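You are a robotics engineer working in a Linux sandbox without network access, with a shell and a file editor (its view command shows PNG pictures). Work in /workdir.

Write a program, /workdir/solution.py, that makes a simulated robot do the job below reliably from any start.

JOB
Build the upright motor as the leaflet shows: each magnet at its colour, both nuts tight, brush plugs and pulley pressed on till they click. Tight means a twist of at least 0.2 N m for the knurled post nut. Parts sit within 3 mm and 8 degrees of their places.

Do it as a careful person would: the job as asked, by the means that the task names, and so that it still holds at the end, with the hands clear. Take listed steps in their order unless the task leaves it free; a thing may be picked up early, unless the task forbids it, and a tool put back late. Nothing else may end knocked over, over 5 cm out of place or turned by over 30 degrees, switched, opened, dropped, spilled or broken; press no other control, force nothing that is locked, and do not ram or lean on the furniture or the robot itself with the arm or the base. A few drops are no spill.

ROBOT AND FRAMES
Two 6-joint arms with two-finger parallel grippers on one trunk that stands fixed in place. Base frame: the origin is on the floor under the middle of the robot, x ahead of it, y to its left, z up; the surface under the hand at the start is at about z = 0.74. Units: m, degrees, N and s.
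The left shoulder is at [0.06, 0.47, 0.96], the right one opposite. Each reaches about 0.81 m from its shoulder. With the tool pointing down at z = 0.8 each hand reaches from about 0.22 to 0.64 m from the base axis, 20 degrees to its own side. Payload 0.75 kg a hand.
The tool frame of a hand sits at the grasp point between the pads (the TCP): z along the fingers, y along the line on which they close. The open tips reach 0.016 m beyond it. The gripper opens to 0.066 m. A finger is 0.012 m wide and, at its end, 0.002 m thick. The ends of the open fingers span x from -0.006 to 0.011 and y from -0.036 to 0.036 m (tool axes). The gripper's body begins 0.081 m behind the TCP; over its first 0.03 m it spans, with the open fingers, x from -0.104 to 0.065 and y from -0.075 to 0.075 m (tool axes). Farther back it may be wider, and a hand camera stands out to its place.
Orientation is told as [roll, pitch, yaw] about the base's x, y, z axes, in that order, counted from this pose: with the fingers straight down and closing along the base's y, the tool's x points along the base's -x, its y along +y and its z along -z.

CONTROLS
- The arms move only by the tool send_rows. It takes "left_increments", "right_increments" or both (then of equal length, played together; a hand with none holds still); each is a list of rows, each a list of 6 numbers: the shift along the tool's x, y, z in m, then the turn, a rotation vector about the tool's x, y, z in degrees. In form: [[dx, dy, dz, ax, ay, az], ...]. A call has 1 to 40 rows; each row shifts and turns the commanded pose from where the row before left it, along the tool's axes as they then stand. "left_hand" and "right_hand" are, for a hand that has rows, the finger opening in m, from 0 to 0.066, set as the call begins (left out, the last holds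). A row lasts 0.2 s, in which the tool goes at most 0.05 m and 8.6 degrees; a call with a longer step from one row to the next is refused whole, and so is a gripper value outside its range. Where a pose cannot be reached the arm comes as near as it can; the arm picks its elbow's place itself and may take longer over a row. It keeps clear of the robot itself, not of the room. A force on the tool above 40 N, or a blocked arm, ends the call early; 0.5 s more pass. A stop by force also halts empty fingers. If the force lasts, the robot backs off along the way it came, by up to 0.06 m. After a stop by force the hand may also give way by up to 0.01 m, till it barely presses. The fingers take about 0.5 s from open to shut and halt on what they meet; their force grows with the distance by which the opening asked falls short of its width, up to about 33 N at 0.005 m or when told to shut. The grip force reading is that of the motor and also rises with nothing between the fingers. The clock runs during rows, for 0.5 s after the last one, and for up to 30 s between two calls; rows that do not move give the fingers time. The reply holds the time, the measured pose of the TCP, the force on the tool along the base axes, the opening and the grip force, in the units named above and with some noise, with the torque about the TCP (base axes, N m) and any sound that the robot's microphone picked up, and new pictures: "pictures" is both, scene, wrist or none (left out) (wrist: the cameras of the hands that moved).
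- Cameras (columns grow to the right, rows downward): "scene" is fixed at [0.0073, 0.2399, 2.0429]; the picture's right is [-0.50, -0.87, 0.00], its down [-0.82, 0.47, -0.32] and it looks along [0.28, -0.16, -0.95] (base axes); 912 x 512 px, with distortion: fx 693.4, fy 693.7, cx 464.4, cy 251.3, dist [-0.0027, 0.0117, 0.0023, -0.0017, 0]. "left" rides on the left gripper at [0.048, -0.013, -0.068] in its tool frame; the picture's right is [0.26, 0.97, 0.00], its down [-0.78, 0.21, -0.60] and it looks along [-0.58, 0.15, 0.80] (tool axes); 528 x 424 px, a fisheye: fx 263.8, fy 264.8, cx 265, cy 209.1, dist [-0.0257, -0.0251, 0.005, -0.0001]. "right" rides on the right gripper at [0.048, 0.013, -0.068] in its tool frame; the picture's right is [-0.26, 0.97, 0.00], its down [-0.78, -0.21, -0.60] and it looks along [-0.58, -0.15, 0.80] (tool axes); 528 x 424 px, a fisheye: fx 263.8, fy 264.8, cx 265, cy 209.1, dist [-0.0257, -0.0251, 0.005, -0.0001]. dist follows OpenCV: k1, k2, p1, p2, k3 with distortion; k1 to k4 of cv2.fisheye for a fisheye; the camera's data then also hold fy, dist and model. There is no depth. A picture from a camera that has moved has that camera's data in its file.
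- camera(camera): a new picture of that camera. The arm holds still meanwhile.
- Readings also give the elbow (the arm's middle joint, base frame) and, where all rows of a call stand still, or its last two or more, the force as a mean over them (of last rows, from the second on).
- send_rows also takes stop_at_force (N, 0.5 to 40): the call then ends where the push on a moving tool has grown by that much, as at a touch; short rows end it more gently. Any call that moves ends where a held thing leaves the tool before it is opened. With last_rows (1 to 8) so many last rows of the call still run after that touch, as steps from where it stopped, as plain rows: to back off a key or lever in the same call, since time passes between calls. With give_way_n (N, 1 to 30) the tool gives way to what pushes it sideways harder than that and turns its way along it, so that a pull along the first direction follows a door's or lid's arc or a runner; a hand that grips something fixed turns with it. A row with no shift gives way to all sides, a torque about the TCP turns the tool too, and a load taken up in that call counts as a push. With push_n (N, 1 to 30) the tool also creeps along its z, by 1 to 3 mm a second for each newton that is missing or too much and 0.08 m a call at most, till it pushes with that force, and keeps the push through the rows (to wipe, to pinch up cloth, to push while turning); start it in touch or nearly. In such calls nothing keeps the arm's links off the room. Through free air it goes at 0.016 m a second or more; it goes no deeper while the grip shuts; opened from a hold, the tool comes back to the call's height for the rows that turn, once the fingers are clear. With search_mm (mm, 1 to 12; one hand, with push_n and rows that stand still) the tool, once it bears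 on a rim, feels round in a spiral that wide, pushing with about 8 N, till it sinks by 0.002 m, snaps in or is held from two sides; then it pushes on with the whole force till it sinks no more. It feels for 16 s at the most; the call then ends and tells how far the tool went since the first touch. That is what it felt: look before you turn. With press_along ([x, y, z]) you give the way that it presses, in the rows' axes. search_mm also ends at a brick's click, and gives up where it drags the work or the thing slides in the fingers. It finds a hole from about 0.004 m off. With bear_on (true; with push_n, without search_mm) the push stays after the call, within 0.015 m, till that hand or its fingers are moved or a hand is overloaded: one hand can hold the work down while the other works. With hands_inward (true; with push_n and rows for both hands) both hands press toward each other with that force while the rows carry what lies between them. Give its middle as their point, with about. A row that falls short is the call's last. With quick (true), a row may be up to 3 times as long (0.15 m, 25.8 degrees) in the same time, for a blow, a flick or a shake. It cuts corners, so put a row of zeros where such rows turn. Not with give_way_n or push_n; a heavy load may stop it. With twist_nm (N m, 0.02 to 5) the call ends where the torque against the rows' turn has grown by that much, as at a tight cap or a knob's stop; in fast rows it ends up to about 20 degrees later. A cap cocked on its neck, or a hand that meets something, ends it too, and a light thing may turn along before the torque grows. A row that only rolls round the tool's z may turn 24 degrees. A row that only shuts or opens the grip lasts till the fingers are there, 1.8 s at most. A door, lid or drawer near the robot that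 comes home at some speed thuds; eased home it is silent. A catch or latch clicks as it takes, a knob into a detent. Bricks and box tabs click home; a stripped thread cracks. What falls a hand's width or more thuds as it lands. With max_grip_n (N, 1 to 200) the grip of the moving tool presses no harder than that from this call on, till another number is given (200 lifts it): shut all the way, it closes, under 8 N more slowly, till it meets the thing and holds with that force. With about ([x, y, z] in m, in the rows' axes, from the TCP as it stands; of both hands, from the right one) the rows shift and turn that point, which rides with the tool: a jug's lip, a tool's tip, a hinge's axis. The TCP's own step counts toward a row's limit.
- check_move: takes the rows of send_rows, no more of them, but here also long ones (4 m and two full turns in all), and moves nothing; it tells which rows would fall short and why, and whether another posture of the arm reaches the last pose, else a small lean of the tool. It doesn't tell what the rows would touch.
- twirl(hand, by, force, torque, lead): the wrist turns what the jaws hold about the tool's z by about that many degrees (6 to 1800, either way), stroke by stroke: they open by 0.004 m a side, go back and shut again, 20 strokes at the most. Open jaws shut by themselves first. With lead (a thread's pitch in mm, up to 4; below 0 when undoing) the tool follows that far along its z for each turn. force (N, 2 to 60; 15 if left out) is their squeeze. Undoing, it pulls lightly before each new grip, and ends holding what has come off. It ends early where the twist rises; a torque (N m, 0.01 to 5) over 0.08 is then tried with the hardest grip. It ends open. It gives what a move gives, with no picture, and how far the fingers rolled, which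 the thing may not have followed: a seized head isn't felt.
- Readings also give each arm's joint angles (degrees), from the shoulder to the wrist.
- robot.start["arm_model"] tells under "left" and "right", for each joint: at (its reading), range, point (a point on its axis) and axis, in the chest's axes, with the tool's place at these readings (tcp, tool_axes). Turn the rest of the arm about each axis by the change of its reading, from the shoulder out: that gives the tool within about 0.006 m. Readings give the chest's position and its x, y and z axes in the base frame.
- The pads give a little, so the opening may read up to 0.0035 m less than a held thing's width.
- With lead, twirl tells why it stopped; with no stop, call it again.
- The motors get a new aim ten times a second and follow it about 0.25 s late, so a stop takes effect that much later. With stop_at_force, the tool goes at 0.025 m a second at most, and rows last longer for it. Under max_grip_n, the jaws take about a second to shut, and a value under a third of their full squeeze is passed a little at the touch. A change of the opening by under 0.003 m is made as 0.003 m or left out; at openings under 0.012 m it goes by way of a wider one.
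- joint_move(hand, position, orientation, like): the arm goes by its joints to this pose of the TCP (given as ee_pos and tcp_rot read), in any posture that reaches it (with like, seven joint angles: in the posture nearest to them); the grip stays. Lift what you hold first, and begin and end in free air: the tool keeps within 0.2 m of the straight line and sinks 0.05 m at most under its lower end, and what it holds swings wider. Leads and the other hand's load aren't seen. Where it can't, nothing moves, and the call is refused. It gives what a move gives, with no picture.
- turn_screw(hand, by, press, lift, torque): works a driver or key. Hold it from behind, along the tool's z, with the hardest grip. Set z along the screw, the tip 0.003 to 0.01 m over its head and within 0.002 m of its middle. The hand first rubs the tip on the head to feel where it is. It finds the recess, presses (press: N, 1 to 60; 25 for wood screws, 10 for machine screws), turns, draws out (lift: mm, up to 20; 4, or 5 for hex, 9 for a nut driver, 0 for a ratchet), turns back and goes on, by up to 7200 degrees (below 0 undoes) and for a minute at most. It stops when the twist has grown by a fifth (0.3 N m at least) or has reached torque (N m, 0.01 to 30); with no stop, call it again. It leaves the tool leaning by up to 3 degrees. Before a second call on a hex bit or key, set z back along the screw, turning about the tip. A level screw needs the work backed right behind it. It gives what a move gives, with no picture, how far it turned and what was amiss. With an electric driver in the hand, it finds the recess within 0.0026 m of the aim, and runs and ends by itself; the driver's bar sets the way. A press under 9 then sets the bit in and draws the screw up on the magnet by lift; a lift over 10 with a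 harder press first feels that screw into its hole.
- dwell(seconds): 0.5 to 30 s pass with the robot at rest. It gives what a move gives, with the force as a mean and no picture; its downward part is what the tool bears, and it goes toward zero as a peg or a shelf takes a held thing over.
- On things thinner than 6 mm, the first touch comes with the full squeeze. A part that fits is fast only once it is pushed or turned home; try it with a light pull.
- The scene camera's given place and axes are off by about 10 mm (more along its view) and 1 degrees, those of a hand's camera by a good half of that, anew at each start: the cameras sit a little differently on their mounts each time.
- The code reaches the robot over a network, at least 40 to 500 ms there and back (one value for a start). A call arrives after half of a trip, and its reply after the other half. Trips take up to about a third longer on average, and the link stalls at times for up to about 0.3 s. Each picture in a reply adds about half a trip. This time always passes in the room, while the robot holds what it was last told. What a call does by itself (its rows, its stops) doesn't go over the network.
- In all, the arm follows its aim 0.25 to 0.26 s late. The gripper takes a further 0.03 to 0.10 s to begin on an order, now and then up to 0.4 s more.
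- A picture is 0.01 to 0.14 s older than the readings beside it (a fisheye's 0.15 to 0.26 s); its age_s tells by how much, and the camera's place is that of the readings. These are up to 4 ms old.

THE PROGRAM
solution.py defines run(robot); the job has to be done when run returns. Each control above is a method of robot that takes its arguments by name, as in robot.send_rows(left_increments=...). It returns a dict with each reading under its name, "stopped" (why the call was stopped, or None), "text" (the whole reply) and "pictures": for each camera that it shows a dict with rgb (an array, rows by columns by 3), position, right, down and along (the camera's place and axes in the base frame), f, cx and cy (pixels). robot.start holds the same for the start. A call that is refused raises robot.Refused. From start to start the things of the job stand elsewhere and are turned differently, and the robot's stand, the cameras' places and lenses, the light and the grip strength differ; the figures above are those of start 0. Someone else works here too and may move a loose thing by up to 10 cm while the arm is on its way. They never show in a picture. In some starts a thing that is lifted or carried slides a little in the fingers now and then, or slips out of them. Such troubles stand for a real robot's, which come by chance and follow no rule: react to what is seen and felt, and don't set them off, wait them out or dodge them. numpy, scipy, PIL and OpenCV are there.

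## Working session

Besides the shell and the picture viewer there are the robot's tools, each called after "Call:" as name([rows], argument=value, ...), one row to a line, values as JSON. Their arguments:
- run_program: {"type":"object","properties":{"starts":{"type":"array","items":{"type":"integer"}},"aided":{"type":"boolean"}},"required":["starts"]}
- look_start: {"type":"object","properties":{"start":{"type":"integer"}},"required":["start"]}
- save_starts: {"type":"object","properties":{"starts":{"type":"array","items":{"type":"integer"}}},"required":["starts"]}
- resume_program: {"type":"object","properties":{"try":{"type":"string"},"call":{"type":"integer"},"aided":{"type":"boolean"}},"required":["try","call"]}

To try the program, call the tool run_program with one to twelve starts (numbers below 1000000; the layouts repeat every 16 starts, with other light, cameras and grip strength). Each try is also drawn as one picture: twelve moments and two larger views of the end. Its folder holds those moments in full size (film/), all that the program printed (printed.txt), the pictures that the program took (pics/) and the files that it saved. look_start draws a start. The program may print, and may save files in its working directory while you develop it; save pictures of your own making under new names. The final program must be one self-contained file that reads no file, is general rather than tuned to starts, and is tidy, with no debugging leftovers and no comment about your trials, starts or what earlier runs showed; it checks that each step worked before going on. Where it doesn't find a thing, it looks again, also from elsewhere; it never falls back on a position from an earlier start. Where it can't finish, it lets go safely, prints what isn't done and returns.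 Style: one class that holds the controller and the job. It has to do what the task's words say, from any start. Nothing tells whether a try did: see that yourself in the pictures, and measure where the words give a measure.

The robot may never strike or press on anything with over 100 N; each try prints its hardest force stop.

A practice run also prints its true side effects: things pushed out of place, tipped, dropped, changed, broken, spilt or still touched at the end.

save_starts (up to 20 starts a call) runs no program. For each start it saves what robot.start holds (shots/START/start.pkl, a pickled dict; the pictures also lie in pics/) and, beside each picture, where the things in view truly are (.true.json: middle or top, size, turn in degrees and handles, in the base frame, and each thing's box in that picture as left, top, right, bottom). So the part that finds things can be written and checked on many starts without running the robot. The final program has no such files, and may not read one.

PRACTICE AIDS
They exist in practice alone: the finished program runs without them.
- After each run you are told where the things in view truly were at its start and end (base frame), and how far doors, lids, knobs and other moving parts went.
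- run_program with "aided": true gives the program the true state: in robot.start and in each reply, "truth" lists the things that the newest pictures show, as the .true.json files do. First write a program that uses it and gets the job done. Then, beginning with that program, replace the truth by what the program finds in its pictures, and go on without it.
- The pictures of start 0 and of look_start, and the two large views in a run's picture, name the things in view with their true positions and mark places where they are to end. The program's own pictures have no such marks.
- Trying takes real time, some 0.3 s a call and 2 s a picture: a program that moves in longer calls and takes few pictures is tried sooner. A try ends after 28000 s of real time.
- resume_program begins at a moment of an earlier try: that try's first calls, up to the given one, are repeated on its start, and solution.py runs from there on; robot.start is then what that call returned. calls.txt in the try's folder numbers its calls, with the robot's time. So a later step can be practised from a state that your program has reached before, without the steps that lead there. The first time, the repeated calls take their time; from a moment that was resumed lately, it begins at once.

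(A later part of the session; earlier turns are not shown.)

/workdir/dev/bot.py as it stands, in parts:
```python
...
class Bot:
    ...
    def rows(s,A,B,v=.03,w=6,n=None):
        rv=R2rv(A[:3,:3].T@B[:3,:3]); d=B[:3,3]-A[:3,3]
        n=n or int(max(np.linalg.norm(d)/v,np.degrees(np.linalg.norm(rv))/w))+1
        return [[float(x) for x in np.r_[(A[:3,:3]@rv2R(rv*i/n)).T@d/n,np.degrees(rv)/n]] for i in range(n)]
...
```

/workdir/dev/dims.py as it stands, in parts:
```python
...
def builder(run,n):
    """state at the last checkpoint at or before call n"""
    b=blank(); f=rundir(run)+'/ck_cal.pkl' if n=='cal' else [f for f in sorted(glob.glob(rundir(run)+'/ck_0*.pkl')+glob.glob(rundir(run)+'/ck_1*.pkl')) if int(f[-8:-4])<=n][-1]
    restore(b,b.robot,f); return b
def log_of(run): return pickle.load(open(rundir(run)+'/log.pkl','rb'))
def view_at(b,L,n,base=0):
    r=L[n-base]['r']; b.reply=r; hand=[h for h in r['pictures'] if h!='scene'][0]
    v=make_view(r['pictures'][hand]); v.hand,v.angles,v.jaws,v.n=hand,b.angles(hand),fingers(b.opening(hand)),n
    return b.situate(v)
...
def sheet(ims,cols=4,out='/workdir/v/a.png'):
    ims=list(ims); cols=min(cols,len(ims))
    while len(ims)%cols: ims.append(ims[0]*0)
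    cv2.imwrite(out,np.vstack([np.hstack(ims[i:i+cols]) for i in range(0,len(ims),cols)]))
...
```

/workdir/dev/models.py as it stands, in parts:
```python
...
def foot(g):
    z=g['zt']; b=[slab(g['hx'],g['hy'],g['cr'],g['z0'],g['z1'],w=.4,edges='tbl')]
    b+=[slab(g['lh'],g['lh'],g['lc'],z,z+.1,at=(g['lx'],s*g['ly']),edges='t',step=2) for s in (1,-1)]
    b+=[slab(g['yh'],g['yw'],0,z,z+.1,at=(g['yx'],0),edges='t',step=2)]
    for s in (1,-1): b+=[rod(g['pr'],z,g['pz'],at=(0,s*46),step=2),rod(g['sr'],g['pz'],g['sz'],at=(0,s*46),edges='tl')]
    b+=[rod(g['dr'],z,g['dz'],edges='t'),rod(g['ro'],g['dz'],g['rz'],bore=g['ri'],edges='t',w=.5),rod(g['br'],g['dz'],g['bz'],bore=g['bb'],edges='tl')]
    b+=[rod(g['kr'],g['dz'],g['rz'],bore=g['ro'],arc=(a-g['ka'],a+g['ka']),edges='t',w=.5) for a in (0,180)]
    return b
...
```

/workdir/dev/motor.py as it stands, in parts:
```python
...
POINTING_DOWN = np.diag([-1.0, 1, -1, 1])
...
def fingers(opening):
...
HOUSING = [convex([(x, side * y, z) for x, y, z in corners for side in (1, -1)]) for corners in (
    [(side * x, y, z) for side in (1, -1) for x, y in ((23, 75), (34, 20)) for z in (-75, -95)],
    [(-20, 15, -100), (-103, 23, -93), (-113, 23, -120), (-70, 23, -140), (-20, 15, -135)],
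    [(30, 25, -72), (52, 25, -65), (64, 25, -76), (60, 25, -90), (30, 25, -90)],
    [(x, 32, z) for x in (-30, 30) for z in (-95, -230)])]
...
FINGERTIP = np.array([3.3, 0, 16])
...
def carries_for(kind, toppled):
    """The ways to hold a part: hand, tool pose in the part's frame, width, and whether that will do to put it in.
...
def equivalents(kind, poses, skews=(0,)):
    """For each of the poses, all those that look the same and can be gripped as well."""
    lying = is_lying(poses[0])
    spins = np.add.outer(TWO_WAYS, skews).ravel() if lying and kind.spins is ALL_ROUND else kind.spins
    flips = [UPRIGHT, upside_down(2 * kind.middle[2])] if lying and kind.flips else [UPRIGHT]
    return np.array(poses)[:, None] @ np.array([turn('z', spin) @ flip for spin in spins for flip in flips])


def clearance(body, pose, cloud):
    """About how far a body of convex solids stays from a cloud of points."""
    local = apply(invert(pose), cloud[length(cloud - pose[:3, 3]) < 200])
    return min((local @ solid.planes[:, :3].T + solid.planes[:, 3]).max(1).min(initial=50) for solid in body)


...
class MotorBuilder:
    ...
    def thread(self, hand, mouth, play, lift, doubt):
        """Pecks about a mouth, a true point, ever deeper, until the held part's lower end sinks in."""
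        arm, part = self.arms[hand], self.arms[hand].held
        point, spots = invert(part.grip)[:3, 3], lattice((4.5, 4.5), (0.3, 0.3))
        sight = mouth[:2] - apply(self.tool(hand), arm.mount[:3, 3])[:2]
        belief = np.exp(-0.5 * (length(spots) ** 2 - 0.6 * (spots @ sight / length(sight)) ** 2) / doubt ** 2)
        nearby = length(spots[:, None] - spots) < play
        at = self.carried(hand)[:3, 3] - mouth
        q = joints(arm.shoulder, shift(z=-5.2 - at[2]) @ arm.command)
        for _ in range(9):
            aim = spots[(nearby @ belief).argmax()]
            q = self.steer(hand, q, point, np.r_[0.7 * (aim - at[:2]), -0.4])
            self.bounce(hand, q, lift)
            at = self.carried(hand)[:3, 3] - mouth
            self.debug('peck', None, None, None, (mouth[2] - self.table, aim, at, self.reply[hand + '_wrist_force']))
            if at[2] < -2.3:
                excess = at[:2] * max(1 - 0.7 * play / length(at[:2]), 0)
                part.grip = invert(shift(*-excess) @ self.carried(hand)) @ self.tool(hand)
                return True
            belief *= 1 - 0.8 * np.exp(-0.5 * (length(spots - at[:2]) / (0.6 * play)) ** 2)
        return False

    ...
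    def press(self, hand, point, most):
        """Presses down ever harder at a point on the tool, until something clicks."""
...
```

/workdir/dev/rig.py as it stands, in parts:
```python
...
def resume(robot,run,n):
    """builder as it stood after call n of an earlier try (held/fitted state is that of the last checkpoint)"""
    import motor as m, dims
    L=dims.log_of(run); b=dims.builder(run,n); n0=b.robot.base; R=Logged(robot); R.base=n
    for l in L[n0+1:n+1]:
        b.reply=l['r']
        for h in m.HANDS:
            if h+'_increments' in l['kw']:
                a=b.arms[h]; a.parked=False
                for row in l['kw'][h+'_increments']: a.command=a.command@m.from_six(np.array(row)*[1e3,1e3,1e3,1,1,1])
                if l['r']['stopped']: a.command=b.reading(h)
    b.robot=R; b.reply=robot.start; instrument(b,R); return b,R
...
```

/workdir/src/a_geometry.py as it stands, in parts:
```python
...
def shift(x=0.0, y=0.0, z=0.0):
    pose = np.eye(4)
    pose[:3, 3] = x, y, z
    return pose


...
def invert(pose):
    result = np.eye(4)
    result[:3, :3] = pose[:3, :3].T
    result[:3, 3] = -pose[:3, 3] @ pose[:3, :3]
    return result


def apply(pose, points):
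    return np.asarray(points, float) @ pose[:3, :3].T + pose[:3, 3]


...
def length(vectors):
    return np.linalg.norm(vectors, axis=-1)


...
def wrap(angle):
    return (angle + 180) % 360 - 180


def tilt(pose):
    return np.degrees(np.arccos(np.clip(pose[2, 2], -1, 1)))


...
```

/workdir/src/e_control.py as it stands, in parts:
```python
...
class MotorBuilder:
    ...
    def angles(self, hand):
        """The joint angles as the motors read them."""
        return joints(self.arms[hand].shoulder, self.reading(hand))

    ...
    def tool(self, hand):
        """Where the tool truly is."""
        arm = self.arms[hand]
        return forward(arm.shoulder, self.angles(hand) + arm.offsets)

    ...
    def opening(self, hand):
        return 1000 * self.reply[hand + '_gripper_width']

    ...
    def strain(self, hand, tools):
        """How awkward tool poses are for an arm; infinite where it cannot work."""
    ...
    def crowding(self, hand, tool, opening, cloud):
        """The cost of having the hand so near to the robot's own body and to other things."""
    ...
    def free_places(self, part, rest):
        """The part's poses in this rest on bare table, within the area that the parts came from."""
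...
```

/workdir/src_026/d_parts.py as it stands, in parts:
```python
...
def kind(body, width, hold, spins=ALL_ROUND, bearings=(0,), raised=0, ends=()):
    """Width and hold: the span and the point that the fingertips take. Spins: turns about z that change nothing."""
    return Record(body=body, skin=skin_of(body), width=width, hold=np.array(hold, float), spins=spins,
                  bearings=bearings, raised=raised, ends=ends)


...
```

```bash
cd /workdir && sed 's/  */ /g' runs/029_start19/exp.txt
```

```text
start cmd -140.0 q5 -139.3 tq 0.11 w 36.1 [-1.6 47.2 89.2] [ 2. -2. -1.] [49.0, -89.0]
light cmd 112.5 q5 112.0 tq 0.12 w 23.7 [ 2. 49.7 89.1] [-2. 4. 0.] [173.0, -89.0]
open 0 cmd -15.1 q5 -15.5 tq -0.08 w 35.6 [ 1.9 44.4 88.1] [ 2. -2. 1.] [173.0, -89.0]
shut cmd -15.1 q5 -15.6 tq 0.07 w 23.4 [ 2.9 45.5 88.2] [ 3. -3. 3.] [172.0, -89.0]
 step -0.31 cmd -11.1 q5 -12.0 tq -0.24 w 23.4 [ 2.8 45.2 88.2] [-0. 0. 0.] [169.0, -89.0]
 step -0.37 cmd -7.1 q5 -8.0 tq -0.32 w 23.4 [ 2.7 45. 88.2] [-0. 2. 1.] [165.0, -89.0]
 step -0.42 cmd -3.1 q5 -4.1 tq -0.29 w 23.5 [ 2.2 44.7 87.9] [ 4. -3. 3.] [161.0, -89.0]
 step -0.43 cmd 0.9 q5 -0.1 tq -0.32 w 23.7 [ 2. 44.3 87.9] [ 3. -2. 2.] [160.0, -89.0]
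 step -0.35 cmd 4.9 q5 3.7 tq -0.26 w 23.8 [ 1.9 44. 88.1] [-3. 2. 0.] [160.0, -89.0]
 step -0.3 cmd 8.9 q5 7.7 tq -0.25 w 23.9 [ 1.6 43.7 88.2] [-4. 3. -0.] [159.0, -89.0]
 step -0.33 cmd 12.9 q5 11.6 tq -0.26 w 23.8 [ 1.7 43.2 87.8] [ 4. -4. 3.] [159.0, -89.0]
 step -0.24 cmd 16.9 q5 16.0 tq -0.20 w 23.7 [ 0.9 43.3 88. ] [ 4. -3. 2.] [159.0, -89.0]
 step -0.18 cmd 20.9 q5 20.0 tq -0.20 w 23.5 [ 0.7 43. 87.9] [ 2. -2. 0.] [159.0, -89.0]
 step -0.21 cmd 24.9 q5 23.7 tq -0.21 w 23.1 [ 0.8 42.1 87.9] [ 3. -3. 1.] [159.0, -89.0]
released cmd 23.7 q5 23.4 tq 0.03 w 36.1 [ 0.3 44. 88.1] [-4. 4. 0.] [159.0, -89.0]
open 1 cmd -15.1 q5 -15.7 tq -0.02 w 36.1 [ 1.5 44.8 89.1] [-0. 1. 0.] [159.0, -89.0]
shut cmd -15.1 q5 -15.7 tq 0.00 w 23.7 [ 1.9 45.2 89. ] [ 3. -2. 3.] [159.0, -89.0]
 step -0.2 cmd -11.1 q5 -12.1 tq -0.17 w 23.5 [ 2. 45.1 89.2] [ 2. -2. 0.] [159.0, -89.0]
 step -0.24 cmd -7.1 q5 -8.1 tq -0.18 w 23.4 [ 2.5 44.5 89.2] [ 2. -3. 2.] [159.0, -89.0]
 step -0.4 cmd -3.1 q5 -4.1 tq -0.31 w 23.3 [ 2.2 44.2 89.2] [ 1. -3. 0.] [158.0, -89.0]
 step -0.46 cmd 0.9 q5 -0.3 tq -0.33 w 23.5 [ 2.3 43.9 89.3] [-5. 3. 0.] [158.0, -89.0]
 step -0.37 cmd 4.9 q5 4.0 tq -0.33 w 23.7 [ 2.1 43.8 89.2] [-2. 0. -0.] [157.0, -89.0]
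 step -0.37 cmd 8.9 q5 7.5 tq -0.24 w 23.8 [ 1.8 43.6 89.1] [-4. 2. -0.] [157.0, -89.0]
 step -0.32 cmd 12.9 q5 12.0 tq -0.25 w 23.9 [ 1.6 43.6 89. ] [ 6. -6. 4.] [157.0, -89.0]
 step -0.2 cmd 16.9 q5 16.0 tq -0.16 w 23.8 [ 1.5 43.7 89. ] [ 1. -2. 1.] [157.0, -89.0]
 step -0.26 cmd 20.9 q5 19.8 tq -0.20 w 23.5 [ 1.6 43.2 89. ] [ 2. -3. 1.] [157.0, -89.0]
 step -0.24 cmd 24.9 q5 23.8 tq -0.19 w 23.4 [ 1.3 43.2 89. ] [ 2. -2. 2.] [157.0, -89.0]
released cmd 23.8 q5 23.7 tq 0.08 w 36.4 [ 2.1 43.5 88.8] [ 1. -2. 1.] [157.0, -89.0]
open 2 cmd 15.0 q5 14.5 tq -0.07 w 36.4 [ 2.2 43.8 89. ] [ 2. -3. 1.] [157.0, -89.0]
shut cmd 15.0 q5 14.5 tq -0.05 w 23.8 [ 2. 43.4 88.9] [ 2. -2. 4.] [157.0, -89.0]
 step 0.34 cmd 11.0 q5 11.3 tq 0.19 w 23.9 [ 2.4 43.2 89. ] [ 2. -2. 2.] [157.0, -89.0]
 step 0.23 cmd 7.0 q5 7.1 tq 0.16 w 23.8 [ 2.3 43.7 88.9] [ 2. -2. 2.] [157.0, -89.0]
 step 0.25 cmd 3.0 q5 3.3 tq 0.15 w 23.7 [ 2.7 43.7 88.9] [ 5. -5. 3.] [158.0, -89.0]
 step 0.16 cmd -1.0 q5 -1.1 tq 0.13 w 23.5 [ 2.8 44. 88.9] [ 2. -2. 1.] [158.0, -89.0]
 step 0.26 cmd -5.0 q5 -4.7 tq 0.22 w 23.3 [ 2.9 44.2 88.8] [ 1. -1. 1.] [158.0, -89.0]
 step 0.42 cmd -9.0 q5 -8.7 tq 0.25 w 23.4 [ 3.4 44. 89.1] [-0. 2. 0.] [159.0, -89.0]
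 step 0.41 cmd -13.0 q5 -12.6 tq 0.26 w 23.4 [ 3.4 44.4 89. ] [ 6. -5. 4.] [161.0, -89.0]
 step 0.35 cmd -17.0 q5 -16.4 tq 0.22 w 23.4 [ 3.5 44.5 89. ] [-5. 6. -1.] [165.0, -89.0]
 step 0.27 cmd -21.0 q5 -20.5 tq 0.21 w 23.4 [ 3.5 44.8 88.8] [ 3. -3. 4.] [169.0, -89.0]
 step 0.2 cmd -25.0 q5 -24.7 tq 0.16 w 23.4 [ 3.6 45.2 88.8] [ 5. -5. 5.] [173.0, -89.0]
released cmd -24.7 q5 -25.0 tq 0.05 w 36.4 [ 2.4 45.8 89.1] [-5. 5. -0.] [174.0, -89.0]
open 3 cmd 15.0 q5 14.5 tq 0.01 w 36.4 [ 1.4 44.5 90. ] [-4. 3. 0.] [174.0, -89.0]
shut cmd 15.0 q5 14.5 tq -0.03 w 23.5 [ 1.3 43.9 89.7] [ 3. -3. 6.] [173.0, -89.0]
 step 0.19 cmd 11.0 q5 11.1 tq 0.15 w 23.4 [ 1.6 43.6 89.7] [-2. 1. 2.] [175.0, -89.0]
 step 0.14 cmd 7.0 q5 7.1 tq 0.11 w 23.4 [ 1.8 43.7 89.7] [-3. 2. 2.] [179.0, -89.0]
 step 0.12 cmd 3.0 q5 3.2 tq 0.11 w 23.4 [ 2.3 44. 89.6] [-1. 2. 3.] [-177.0, -89.0]
 step 0.08 cmd -1.0 q5 -0.9 tq 0.09 w 23.4 [ 2.6 44.2 89.6] [-1. 2. 2.] [-173.0, -89.0]
 step 0.08 cmd -5.0 q5 -4.9 tq 0.11 w 23.4 [ 2.7 44.3 89.6] [0. 1. 2.] [-169.0, -89.0]
 step 0.09 cmd -9.0 q5 -8.7 tq 0.14 w 23.4 [ 2.8 44.5 89.6] [ 2. -3. 5.] [-166.0, -89.0]
 step 0.07 cmd -13.0 q5 -13.0 tq 0.10 w 23.4 [ 2.8 44.7 89.9] [-1. 1. 2.] [-161.0, -89.0]
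 step 0.12 cmd -17.0 q5 -16.7 tq 0.05 w 23.4 [ 2.9 44.9 89.9] [-0. 3. 3.] [-158.0, -89.0]
 step 0.07 cmd -21.0 q5 -20.9 tq 0.11 w 23.4 [ 3. 45.1 89.9] [-0. 0. 3.] [-154.0, -89.0]
 step 0.09 cmd -25.0 q5 -24.9 tq 0.12 w 23.4 [ 2.7 45.3 89.8] [ 4. -3. 4.] [-150.0, -89.0]
released cmd -24.9 q5 -25.0 tq -0.00 w 36.4 [ 2.3 45.3 90. ] [-3. 2. -1.] [-150.0, -89.0]
open 4 cmd -15.1 q5 -15.5 tq 0.07 w 36.4 [ 2.8 44.3 89.3] [-4. 3. 1.] [-150.0, -89.0]
shut cmd -15.1 q5 -15.6 tq 0.03 w 23.8 [ 3.3 44.7 89.2] [ 4. -3. 11.] [-150.0, -89.0]
 step -0.1 cmd -11.1 q5 -12.1 tq -0.10 w 23.8 [ 3.2 44.6 89.3] [ 3. -4. 11.] [-154.0, -89.0]
 step -0.11 cmd -7.1 q5 -7.9 tq -0.13 w 23.8 [ 3.1 44.3 89.3] [-4. 5. 7.] [-158.0, -89.0]
 step -0.1 cmd -3.1 q5 -4.0 tq -0.10 w 23.8 [ 2.9 44.1 89.3] [-5. 4. 6.] [-162.0, -89.0]
 step -0.14 cmd 0.9 q5 0.1 tq -0.08 w 23.8 [ 2.8 43.9 89.3] [-4. 3. 7.] [-166.0, -89.0]
 step -0.15 cmd 4.9 q5 3.9 tq -0.14 w 23.8 [ 2.4 43.8 89.4] [-3. 4. 8.] [-170.0, -89.0]
 step -0.11 cmd 8.9 q5 8.1 tq -0.11 w 23.8 [ 2.2 43.7 89.4] [-4. 4. 7.] [-174.0, -89.0]
 step -0.1 cmd 12.9 q5 12.1 tq -0.08 w 23.8 [ 2. 43.5 89.4] [-5. 4. 7.] [-178.0, -89.0]
 step -0.17 cmd 16.9 q5 16.0 tq -0.12 w 23.8 [ 1.8 43.4 89.2] [ 3. -4. 11.] [178.0, -89.0]
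 step -0.26 cmd 20.9 q5 19.8 tq -0.16 w 23.8 [ 1.7 43.1 89.2] [-3. 2. 6.] [174.0, -89.0]
 step -0.29 cmd 24.9 q5 23.6 tq -0.21 w 23.8 [ 1.6 43. 89.2] [-5. 4. 6.] [171.0, -89.0]
released cmd 23.6 q5 23.6 tq -0.00 w 35.7 [ 0.7 43.2 89.5] [-3. 2. -0.] [171.0, -89.0]
open 5 cmd -15.1 q5 -15.6 tq -0.09 w 35.7 [ 2.5 44.7 89.4] [-1. 1. 0.] [171.0, -89.0]
shut cmd -15.1 q5 -15.5 tq -0.02 w 23.4 [ 2.7 45.2 89.4] [ 4. -3. 10.] [170.0, -89.0]
 step -0.37 cmd -11.1 q5 -12.1 tq -0.26 w 23.4 [ 2.6 45. 89.4] [-4. 4. 6.] [167.0, -89.0]
 step -0.4 cmd -7.1 q5 -8.4 tq -0.36 w 23.4 [ 2.6 44.8 89.4] [-5. 5. 6.] [164.0, -89.0]
 step -0.44 cmd -3.1 q5 -4.5 tq -0.36 w 23.5 [ 2.4 44.7 89.2] [-5. 3. 6.] [162.0, -89.0]
 step -0.39 cmd 0.9 q5 -0.2 tq -0.28 w 23.7 [ 2.4 44.2 89. ] [-0. 0. 9.] [160.0, -89.0]
 step -0.36 cmd 4.9 q5 3.5 tq -0.27 w 23.8 [ 2.3 44.1 88.9] [-1. 1. 8.] [160.0, -89.0]
 step -0.32 cmd 8.9 q5 7.9 tq -0.24 w 23.9 [ 2. 43.9 88.7] [-1. -0. 8.] [159.0, -89.0]
 step -0.28 cmd 12.9 q5 12.0 tq -0.24 w 23.8 [ 1.9 43.8 88.4] [-1. 1. 7.] [159.0, -89.0]
 step -0.19 cmd 16.9 q5 15.7 tq -0.23 w 23.7 [ 1.7 43.7 88.2] [-2. 0. 7.] [159.0, -89.0]
 step -0.16 cmd 20.9 q5 20.0 tq -0.12 w 23.4 [ 1.5 43.6 87.9] [-2. 1. 6.] [159.0, -89.0]
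 step -0.27 cmd 24.9 q5 23.5 tq -0.26 w 23.3 [ 1. 43.9 87.9] [-2. 1. 5.] [159.0, -89.0]
released cmd 23.5 q5 23.3 tq 0.06 w 36.3 [ 0.3 44.4 86.1] [ 4. -4. 1.] [159.0, -89.0]
```

```bash
cd /workdir
cat > /tmp/pic.py <<'EOF'
from dims import *
L=log_of(sys.argv[1]); ims=[]; half=int(os.environ.get('H',110))
for n in map(int,sys.argv[2:]):
    im=list(L[n]['r']['pictures'].values())[0]['rgb'][:,:,::-1]; im=cv2.rotate(im,cv2.ROTATE_180); cx,cy=[int(v) for v in os.environ.get('C','264,190').split(',')]
    im=cv2.resize((255*(im[max(cy-half,0):cy+half,max(cx-half,0):cx+half]/255.)**.7).astype(np.uint8),(440,440),interpolation=cv2.INTER_CUBIC); cv2.putText(im,str(n),(4,18),0,.6,(0,0,255),2); ims.append(im)
sheet(ims)
EOF
cp /tmp/pic.py dev/pic.py; ./py dev/pic.py 028_start19 731 748 754 756 800 803 809 824; cp v/a.png v/b.png; ./show 028_start19 0731_held 0731_host 0748_held 0748_host
```

```text
(no output)
```

View /workdir/v/b.png

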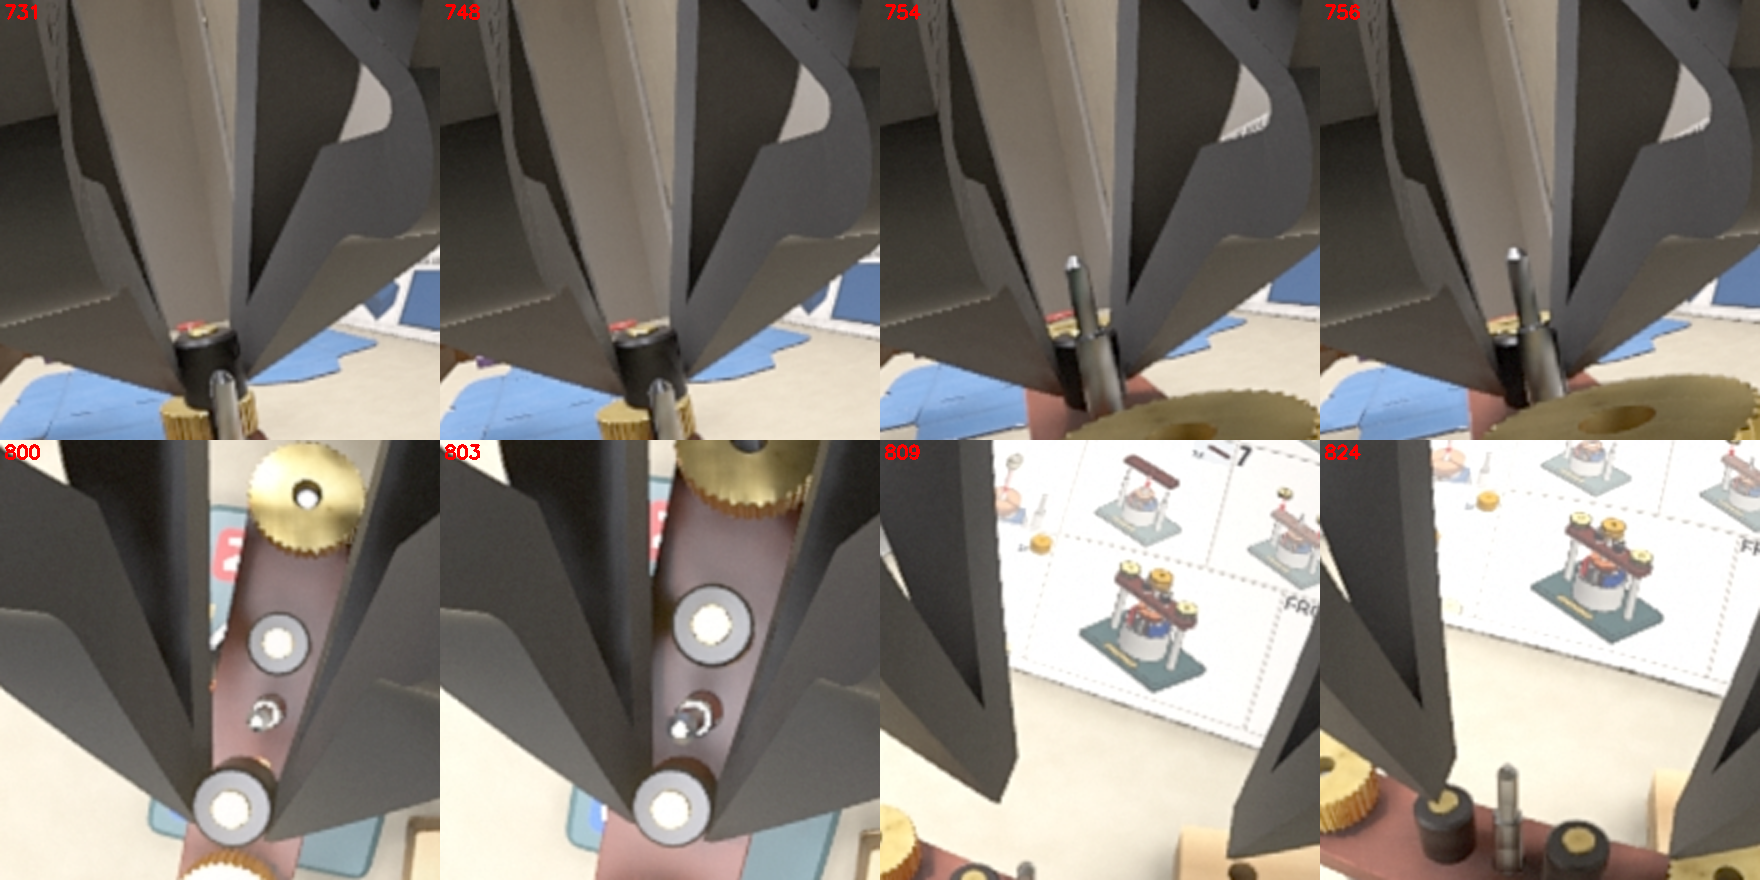

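View /workdir/v/a.png

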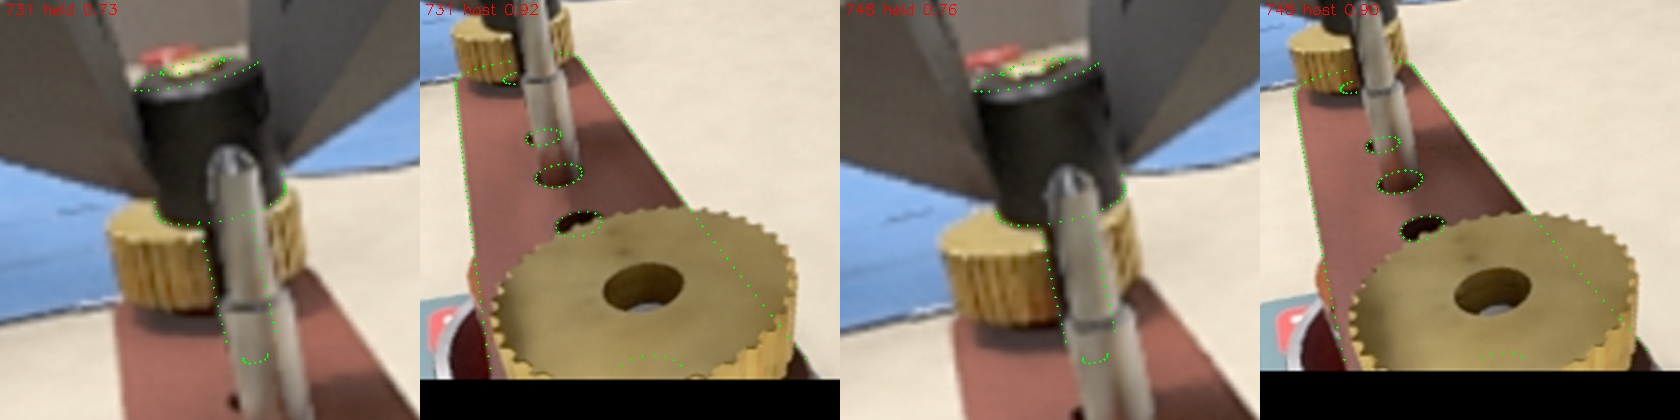

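```bash
cd /workdir && sed -n '/127 MISHAP/,$p' runs/028_start1/debug.txt | cut -c1-110 | sed 's/  */ /g' | grep -v "spotted sup 0.[7-9]" | head -90; cat > dev/track.py <<'EOF'
"""changes of true places over a run"""
from dims import *
L=log_of(sys.argv[1]); last={}
for n,l in enumerate(L):
    if not l['r'].get('pictures'): continue
    for t in l['r'].get('truth',[]):
        if 'centre' in t and 'size' in t and any(k in t['name'] for k in sys.argv[2:]):
            s=((np.array(t['centre'])*1e3).round(),t['yaw'],t.get('tilt')); old=last.setdefault(t['name'],[])
            if not any(length(s[0]-o[0])<1.8 and abs(wrap(s[1]-o[1]))<3 for o in old[-2:]): print(n,t['name'][:14],s[0].astype(int),s[1],s[2]); old.append(s)
EOF
./py dev/track.py 028_start1 foot; ./py dev/track.py 028_start1 red | tail -8; ./py dev/track.py 028_start13 red | tail -8;  ./py dev/track.py 028_start0 red | tail -12
```

```text
127 MISHAP the red magnet is not between the fingers any more
136 spotted sup 0.44 n 391 red magnet 0.14 [-53.18 22.01 19.17] 0.0
136 spotted sup 0.50 n 361 red magnet -0.06 [-47.16 65.69 5.72] 90.0
140 spot sup 0.08 n 169 right
142 spot sup 0.64 n 468 right
144 calibrate sup 0.69 n 365 [ 1.44 0.32 0.93 0. -0.11 -0.13]
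146 calibrate sup 0.69 n 364 [ 0.16 -0.56 0.3 0.1 -0.23 -0.15]
148 calibrate sup 0.79 n 282 [ 1.79 -0.9 0.36 -0.36 0.38 -0.19]
150 calibrate sup 0.65 n 361 [-0.92 -0.13 0.04 -0.05 -0.06 0.21]
152 calibrate sup 0.80 n 198 [ 0.03 0.16 1.39 0.18 -0.17 -0.13]
154 calibrate sup 0.86 n 252 [-0.72 0.34 -0.39 -0.23 -0.45 -0.12]
156 calibrate sup 0.72 n 233 [-1.83 -0.56 0.59 -0.29 -0.06 -0.08]
158 calibrate sup 0.61 n 179 [-3.3 -3.88 2.26 -0.96 0.32 -0.64]
160 calibrate sup 0.78 n 36 [-1.25 1.13 0.68 0.36 -0.04 0.47]
162 calibrate sup 0.70 n 85 [ 0.23 -2.59 4.36 0.37 -0.87 -0.34]
165 spot sup 0.00 n 96 left
167 spot sup 0.06 n 93 left
169 spot sup 0.65 n 435 left
171 calibrate sup 0.72 n 341 [-0.12 -0. -0.66 0.03 0.26 0.21]
173 calibrate sup 0.69 n 346 [ 0.11 -0.66 0.29 -0.16 -0.03 0.15]
175 calibrate sup 0.75 n 283 [ 0.61 -0.72 0.55 -0.28 -0.05 0.27]
177 calibrate sup 0.68 n 396 [-0.11 -0.42 0.42 0.12 0.12 -0.06]
179 calibrate sup 0.61 n 60 [-0.97 -1.05 3.3 -2.82 1.4 -0.39]
181 calibrate sup 0.75 n 288 [ 1.03 -0.24 -0.57 0.06 -1.73 0.03]
183 calibrate sup 0.71 n 218 [-1.73 0.58 -0.36 -0.24 -1.06 0.11]
185 calibrate sup 0.00 n 0 [-7.09 -5.63 -6.4 0. 0. 0. ]
187 calibrate sup 0.67 n 147 [-1.45 -3.18 0.07 -1.13 0.46 -0.04]
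189 calibrate sup 0.83 n 4 [ 1.67 -3.43 -3.73 0.31 0.06 -0.06]
189 spotted sup 0.67 n 637 parts block 0.66 [ 133.2 -142.39 11.28] 0.0
189 spotted sup 0.68 n 840 armature 0.67 [148.24 48.47 48.9 ] 0.0
189 spotted sup 0.43 n 234 red magnet 0.19 [-237.96 -247.94 6.23] 90.0
189 MISHAP the red magnet is nowhere to be seen
193 spot sup 0.59 n 394 right
195 spot sup 0.64 n 473 right
197 calibrate sup 0.70 n 360 [ 1.64 0.23 1.12 -0.05 -0.16 -0.06]
199 calibrate sup 0.70 n 370 [-0.86 -0.07 -0.3 -0.02 -0.13 -0. ]
201 calibrate sup 0.81 n 283 [ 1.3 -0.12 0.52 -0.35 0.19 -0.11]
203 calibrate sup 0.66 n 365 [-0.68 -0.29 -0.33 -0.07 -0.01 0.12]
205 calibrate sup 0.57 n 78 [ 2.16 8.96 -7.63 0.33 -0.68 0.65]
207 calibrate sup 0.72 n 265 [-1.2 -0.17 -1.25 -0.14 0.57 -0.06]
209 calibrate sup 0.68 n 233 [-2.28 -1.44 0.89 -0.35 0.46 -0.1 ]
211 calibrate sup 0.56 n 5 [-0.07 -0.77 -6.86 0.11 -0.02 0.01]
213 calibrate sup 0.71 n 157 [-1.3 0.18 1.47 0.45 -0.25 0.25]
215 calibrate sup 0.61 n 9 [ 1.8 -1.49 -2.8 0.19 -0.45 -0.37]
218 spot sup 0.00 n 110 left
220 spot sup 0.06 n 84 left
222 spot sup 0.65 n 436 left
224 calibrate sup 0.71 n 346 [-0.6 0.14 -0.44 0.06 0.25 0.31]
226 calibrate sup 0.68 n 344 [ 0.25 -0.52 0.21 -0.07 0.01 0.17]
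228 calibrate sup 0.75 n 281 [ 0.63 -1.05 0.42 -0.28 -0.12 0.29]
230 calibrate sup 0.69 n 397 [-0.52 -0.36 0.39 0.22 0.23 -0.07]
232 calibrate sup 0.72 n 274 [-0.07 -0.98 0.95 0.19 -0.34 0.11]
234 calibrate sup 0.85 n 209 [-1.12 -0.71 -0.14 0.03 0.18 -0.05]
236 calibrate sup 0.69 n 232 [-2.35 0.52 1.19 -0.36 -0.32 -0.13]
238 calibrate sup 0.72 n 166 [-3.65 -0.08 1. -0.56 0.97 -0.23]
240 calibrate sup 0.78 n 9 [-0.04 -0.34 -4.5 0.04 0.09 0.2 ]
242 calibrate sup 0.73 n 137 [-0.36 -0.98 -3.8 3.53 -0.1 0.31]
242 spotted sup 0.40 n 248 red magnet 0.27 [-239.69 -246.95 6.22] 90.0
242 MISHAP the red magnet is nowhere to be seen
246 spot sup 0.47 n 384 right
248 spot sup 0.65 n 482 right
250 calibrate sup 0.69 n 360 [ 2. 0.94 1.12 0.1 -0.17 -0.11]
252 calibrate sup 0.70 n 365 [ 0.97 -0.14 1.05 0.03 -0.33 -0.1 ]
254 calibrate sup 0.80 n 285 [ 1.33 -0.1 0.39 -0.35 0.31 -0.13]
256 calibrate sup 0.66 n 365 [-0.63 0.21 -0.08 0.07 -0.05 0.05]
258 calibrate sup 0.80 n 234 [-0.2 0.81 1.23 -0.19 -0.11 0.13]
260 calibrate sup 0.68 n 232 [-1.43 -0.07 -0.14 -0.09 -0.14 -0.35]
262 calibrate sup 0.69 n 233 [-2.77 -1.55 2.16 -0.39 -0.45 -0.61]
264 calibrate sup 0.64 n 178 [-4.92 -2.54 0.62 -1.3 2.42 -0.12]
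266 calibrate sup 0.91 n 6 [-1.68 -6.12 4.79 0.23 -0.72 -0.79]
268 calibrate sup 0.68 n 39 [-0.72 3.95 -1.69 -0.53 -0.19 -0.13]
268 MISHAP the motor foot is not seen in one place from all sides
270 spot sup 0.11 n 171 right
272 spot sup 0.62 n 484 right
274 calibrate sup 0.70 n 362 [ 1.71 0.99 1.16 0.15 -0.06 0.03]
276 calibrate sup 0.69 n 368 [-0.66 0.03 0.05 0.02 -0.12 -0.02]
278 calibrate sup 0.81 n 283 [ 0.74 -0.53 0.33 -0.28 0.14 -0.1 ]
280 calibrate sup 0.65 n 362 [-1.09 -0.12 -0.48 -0.11 0.01 0.1 ]
282 calibrate sup 0.79 n 231 [-0.98 0.26 0.63 -0.28 -0.05 0.16]
284 calibrate sup 0.68 n 231 [-0.48 0.13 -0.72 0.25 -0.98 0.06]
286 calibrate sup 0.68 n 232 [-2.61 -1.47 1.65 -0.26 -0.3 -0.66]
288 calibrate sup 0.66 n 178 [-4.15 -2.19 0.89 -1.02 1.98 0.1 ]
290 calibrate sup 0.86 n 10 [-1.94 -5.38 3.69 -0.1 -0.99 -0.3 ]
292 calibrate sup 0.71 n 43 [-0.15 4.44 -3.3 -0.8 -0.45 -0.26]
292 MISHAP the motor foot is not seen in one place from all sides
294 spot sup 0.58 n 408 right
296 spot sup 0.63 n 484 right
298 calibrate sup 0.71 n 359 [ 1.96 0.65 0.84 0.1 -0.2 -0.09]
300 calibrate sup 0.70 n 371 [-0.78 0.1 -0.02 -0.01 -0.05 -0.1 ]
302 calibrate sup 0.80 n 286 [ 0.53 -0.34 0.62 -0.31 0.07 -0.17]
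0 motor foot [500  10 786] -90.0 0
130 motor foot [485  35 786] -83.0 0
89 red magnet [498  30 811] 91.0 1
95 red magnet [499  30 779] 91.0 2
101 red magnet [499  31 817] 91.0 3
105 red magnet [498  32 811] 91.0 0
110 red magnet [500  30 779] 91.0 1
115 red magnet [499  32 818] 97.0 2
119 red magnet [498  31 811] 92.0 1
130 red magnet [484  35 773] 149.0 72
0 red magnet [411 301 759] -25.0 0
78 red magnet [405 306 778] -25.0 2
83 red magnet [500 129 818] 92.0 2
87 red magnet [499 130 812] 90.0 2
102 red magnet [499 129 819] 96.0 6
118 red magnet [484 105 781] -162.0 32
0 red magnet [285 132 759] 174.0 0
76 red magnet [280 140 776] 174.0 2
81 red magnet [402  79 818] 89.0 1
84 red magnet [401  80 812] 89.0 0
99 red magnet [400  78 818] 92.0 7
120 red magnet [398  79 815] 91.0 10
123 red magnet [400  82 816] 89.0 2
128 red magnet [400  80 777] 91.0 5
132 red magnet [287 127 790] 173.0 6
140 red magnet [258 132 746] 83.0 90
```

```bash
cd /workdir && cat > dev/calls.py <<'EOF'
"""calls.py RUN a z: readings per call; tip in the foot frame"""
from dims import *
L=log_of(sys.argv[1]); a,z=int(sys.argv[2]),int(sys.argv[3]); b=builder(sys.argv[1],a)
for n in range(a,z+1):
    l=L[n]; r=l['r']; kw=l['kw']; b.reply=r; h='left' if 'left_increments' in kw else 'right'
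    opts={k.replace(h+'_',''):round(v,3) if isinstance(v,float) else v for k,v in kw.items() if 'incr' not in k}; T=invert(b.foot)@b.tool(h)
    print(n,h[0],len(kw[h+'_increments']),opts,'tip',apply(T,FINGERTIP).round(1),'lean %.0f'%tilt(T@POINTING_DOWN),'q',b.angles(h).round().astype(int),'w %.1f'%b.opening(h),'F',np.round(r[h+'_wrist_force']).astype(int),(r['stopped'] or '')[11:60],r.get('heard') or '')
EOF
./py dev/calls.py 028_start1 119 130 | sed 's/  */ /g'; ./py dev/calls.py 028_start13 108 118 | sed 's/  */ /g'; C=264,212 H=212 ./py dev/pic.py 028_start1 119 130 132 134
```

```text
119 l 1 {'pictures': 'wrist'} tip [-2. 18.4 81.6] lean 22 q [ -38 57 43 -19 70 -117] w 35.0 F [ 0 -1 2] 
120 l 9 {'give_way_n': 30} tip [-1.9 18.7 69.9] lean 22 q [ -38 57 44 -19 69 -117] w 35.0 F [ 1 -1 2] 
121 l 6 {} tip [-1.6 18.5 54.1] lean 21 q [ -38 59 45 -19 67 -116] w 35.0 F [-2 0 1] 
122 l 9 {'give_way_n': 30} tip [ 0.4 16.6 52.9] lean 22 q [ -38 59 44 -19 67 -116] w 35.0 F [ 4 -2 8] 
123 l 9 {'give_way_n': 30} tip [-0.6 16.8 53. ] lean 22 q [ -38 59 44 -20 67 -116] w 34.8 F [ 3 -2 8] 
124 l 9 {'give_way_n': 30} tip [-1.8 18.2 53.1] lean 22 q [ -38 59 44 -20 67 -116] w 34.8 F [1 0 7] 
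125 l 9 {'give_way_n': 30} tip [-2.4 17.3 53.1] lean 22 q [ -38 59 44 -20 67 -116] w 34.5 F [-1 2 8] 
126 l 9 {'give_way_n': 30} tip [-3. 17. 52.3] lean 22 q [ -38 59 45 -20 67 -116] w 34.1 F [ 2 -2 6] 
127 l 9 {'give_way_n': 30} tip [-7.7 24.6 53. ] lean 21 q [ -38 59 45 -20 70 -116] w 4.2 F [ 4 -2 3] row 4 (left hand): the held thing left the tool; 
128 l 6 {} tip [-24.4 31.1 69.6] lean 19 q [ -39 59 40 -19 80 -119] w 4.2 F [ 16 -14 -19] 
129 l 24 {'hand': 0.066} tip [ 8. 124.9 128. ] lean 5 q [-36 45 54 0 77 0] w 66.0 F [ 9 -7 -1] 
130 l 1 {'pictures': 'wrist'} tip [ 8.1 125.1 128.3] lean 5 q [-36 45 54 0 77 0] w 66.0 F [ 9 -8 -1] 
108 l 1 {'pictures': 'wrist'} tip [-1.1 15.9 82. ] lean 4 q [ -37 50 53 -4 79 -121] w 35.2 F [ 2 -1 1] 
109 l 9 {'give_way_n': 30} tip [-1.3 16.6 70.4] lean 4 q [ -37 50 55 -4 77 -120] w 35.2 F [-3 2 2] 
110 l 6 {} tip [-1. 16.1 55.5] lean 4 q [ -37 52 55 -4 75 -120] w 35.2 F [-3 3 1] 
111 l 9 {'give_way_n': 30} tip [ 1.3 14.8 51.7] lean 3 q [ -37 52 55 -4 74 -120] w 34.9 F [ 1 -1 8] 
112 l 9 {'give_way_n': 30} tip [ 0.1 15.4 51.6] lean 4 q [ -37 52 54 -4 75 -121] w 34.9 F [ 0 -1 8] 
113 l 9 {'give_way_n': 30} tip [-0.2 15.5 51.8] lean 4 q [ -37 52 55 -4 75 -121] w 34.6 F [ 2 -1 8] 
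114 l 9 {'give_way_n': 30} tip [-0.2 16.3 51.6] lean 4 q [ -37 52 55 -3 75 -121] w 33.9 F [ 2 -2 6] 
115 l 9 {'give_way_n': 30} tip [-0.5 17.2 49.6] lean 4 q [ -37 52 55 -3 74 -121] w 4.5 F [ 4 -3 3] row 2 (left hand): the held thing left the tool; 
116 l 6 {} tip [ -3.6 19.6 118.5] lean 5 q [ -37 48 49 -4 86 -120] w 4.5 F [ 0 0 -4] 
117 l 26 {'hand': 0.066} tip [ 18.6 106.2 131.3] lean 1 q [-26 39 64 -7 78 2] w 65.6 F [10 -5 0] 
118 l 1 {'pictures': 'wrist'} tip [ 18.6 106.3 131.4] lean 1 q [-26 39 64 -7 78 2] w 65.6 F [10 -5 1] 
```

View /workdir/v/a.png

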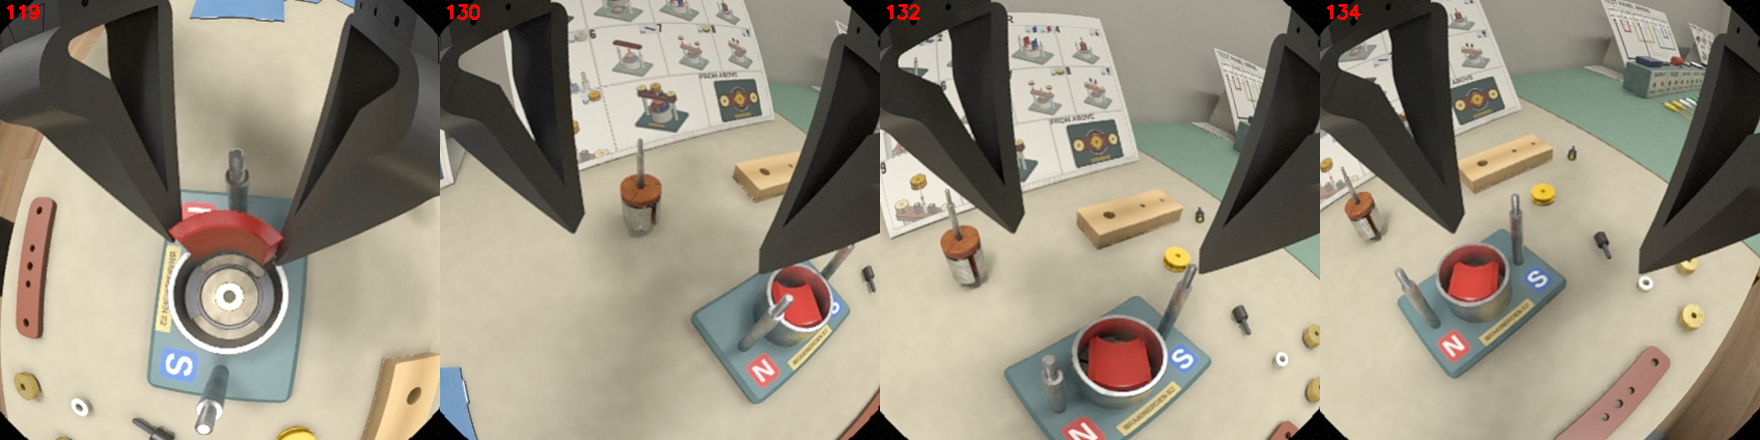

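```bash
cd /workdir && ./py dev/track.py 028_start19 nut | head -8; grep -h "calibrate\|spot " runs/028_start{0,1,13,19}/debug.txt | awk '$1<50 && $6>100 {printf "%s ",$4} $1==3{print ""}' | cut -c1-400; echo; cat > /tmp/m.py <<'EOF'
from dims import *
b=builder('028_start0',149); part=b.parts['red magnet']; print(part.pose.round(2), b.table)
cloud=b.cloud(part); rows=[]
for c in carries_for(part.kind,True):
    for pose in equivalents(part.kind,[part.pose],range(-32,33,8))[0]:
        t=pose@c.grip; st=max(b.strain(c.hand,t),b.strain(c.hand,shift(z=40)@t))
        if st<np.inf: rows.append((round(float(st),1),c.hand,round(tilt(t@POINTING_DOWN)),c.exact,b.crowding(c.hand,t,45,cloud),round(clearance(fingers(45),t,cloud),1),round(clearance(HOUSING,t,cloud),1)))
print(len(rows),sum(r[4]<np.inf for r in rows))
for r in sorted(rows)[:8]: print(r)
for rest in part.kind.rests: print(len(b.free_places(part,rest)))
seat=equivalents(part.kind,[shift(z=3)@b.foot@part.seat])[0]
for c in carries_for(part.kind,True):
    t=seat[0]@c.grip
    if c.exact and b.strain(c.hand,t)<np.inf: print(c.hand,round(tilt(t@POINTING_DOWN)),b.strain(c.hand,t).round(1),b.crowding(c.hand,t,42.4,cloud),round(clearance(fingers(42.4),t,cloud),1),round(clearance(HOUSING,t,cloud),1))
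EOF
./py /tmp/m.py; grep -h "neighbour" runs/028*/debug.txt | awk '{print $4,$7,$8}' | sort -n | head -8
```

```text
0 knurled post n [388 -74 746] 125.0 0
0 knurled post n [337 -56 746] -14.0 0
210 knurled post n [386 -70 757] 125.0 2
214 knurled post n [450 106 852] 169.0 1
214 knurled post n [337 -56 746] -14.0 0
218 knurled post n [449 106 845] 169.0 1
221 knurled post n [450 106 835] 169.0 0
221 knurled post n [337 -56 746] -14.0 0
0.82 
0.81 0.84 0.86 0.82 0.87 0.85 0.83 0.80 0.85 0.83 0.85 0.81 0.83 0.85 0.80 0.83 0.80 0.81 0.80 0.81 0.83 0.80 0.80 0.82 0.80 0.77 0.74 0.85 0.85 0.81 0.85 0.83 0.81 0.82 0.82 0.84 0.81 
0.86 0.85 0.85 0.83 0.85 0.79 0.82 0.83 0.85 0.82 0.81 0.79 0.79 0.83 0.77 0.82 0.79 0.81 
0.81 0.83 0.86 0.84 0.83 0.83 0.84 0.83 0.86 0.84 0.80 0.82 0.84 0.79 0.80 0.81 0.82 

[[  0.     0.12  -0.99 272.17]
 [ -0.     0.99   0.12 130.2 ]
 [  1.     0.     0.   727.46]
 [  0.     0.     0.     1.  ]] 741.1679260157002
126 37
(0.1, 'left', 0, False, 0.0, np.float64(34.4), np.float64(27.5))
(0.1, 'left', 0, False, 0.0, np.float64(37.8), np.float64(47.8))
(0.2, 'left', 0, False, 0.0, np.float64(30.1), np.float64(24.5))
(0.2, 'left', 0, True, 0.0, np.float64(33.7), np.float64(27.9))
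(0.2, 'left', 0, True, 0.0, np.float64(33.7), np.float64(48.5))
(0.2, 'left', 10, False, 0.0, np.float64(36.8), np.float64(22.9))
(0.2, 'left', 10, False, inf, np.float64(35.0), np.float64(4.2))
(0.2, 'left', 10, True, 0.0, np.float64(31.1), np.float64(23.5))
702
504
504
left 35 2.3 inf 0.3 37.2
left 40 3.0 inf 0.2 37.2
left 45 3.7 inf 0.1 37.5
left 50 4.4 inf -0.3 38.1
left 60 6.0 inf -0.6 40.2
left 70 7.5 inf -0.6 39.6
left 35 2.3 inf 0.3 37.2
left 40 2.7 inf 0.2 37.2
left 45 3.1 inf 0.1 37.5
left 50 3.6 inf -0.4 38.1
left 60 4.8 inf -0.7 37.6
right 35 1.7 inf 0.2 12.4
right 40 2.3 inf 0.2 12.0
right 45 3.1 inf -0.2 12.1
right 50 4.0 inf -0.1 11.5
right 60 5.6 inf -0.4 10.2
right 70 7.3 inf -0.8 10.9
right 35 2.3 inf 0.2 17.3
right 40 2.8 inf 0.2 14.9
right 45 3.3 inf -0.2 12.9
right 50 3.9 inf -0.3 11.5
right 60 4.9 inf -0.6 -1.0
0.73 pulley 
0.74 pulley 
0.75 parts block
0.77 pulley 
0.79 armature 
0.79 right plug
0.80 bridge 
0.81 armature 
```

```bash
cd /workdir && ./py dev/track.py 028_start19 nut | grep " 746\]" | awk '{print $1,$5,$6,$7}' | uniq -f1 | tail -5 ; ./py dev/calls.py 028_start0 130 140 | sed 's/  */ /g';  C=264,212 H=160 ./py dev/pic.py 028_start0 76 130 132 140
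```

```text
0 [388 -74 746]
0 [337 -56 746]
507 [431 -33 746]
130 l 1 {'pictures': 'wrist'} tip [-0. 18.1 48. ] lean 10 q [-54 48 65 11 71 42] w 34.8 F [ 3 -6 14] 
131 l 40 {} tip [-109.4 66.2 60.5] lean 20 q [-51 36 88 -10 71 -29] w 34.8 F [ 1 -2 2] 
132 l 1 {'pictures': 'wrist'} tip [-109.5 66.4 60.3] lean 20 q [-51 36 88 -10 71 -29] w 34.8 F [ 1 -1 2] 
133 l 4 {} tip [-118.1 75.7 38.7] lean 27 q [-49 40 88 -14 73 -25] w 34.8 F [-5 5 2] 
134 l 9 {'give_way_n': 30} tip [-112.7 71.9 41.3] lean 26 q [-49 40 87 -14 74 -25] w 34.8 F [-3 3 2] 
135 l 8 {} tip [-110.5 69. 30.4] lean 25 q [-49 41 87 -14 72 -25] w 34.8 F [2 0 4] 
136 l 4 {'hand': 0.063} tip [-110.1 69.3 29.7] lean 25 q [-49 41 87 -14 71 -24] w 63.8 F [1 0 2] 
137 l 9 {} tip [-116.3 74.9 54.4] lean 27 q [-49 39 87 -14 76 -25] w 63.8 F [-1 0 -4] 
138 l 6 {} tip [-116.3 75. 126.4] lean 28 q [-49 33 83 -13 87 -28] w 63.8 F [ 0 0 -4] 
139 l 22 {'hand': 0.066} tip [-102. 64.4 81.5] lean 1 q [-57 24 102 3 52 -50] w 63.8 F [ 2 -1 2] 
140 l 1 {'pictures': 'wrist'} tip [-102.1 64.5 81.3] lean 1 q [-57 24 102 3 52 -50] w 63.8 F [ 1 -2 3] 
```

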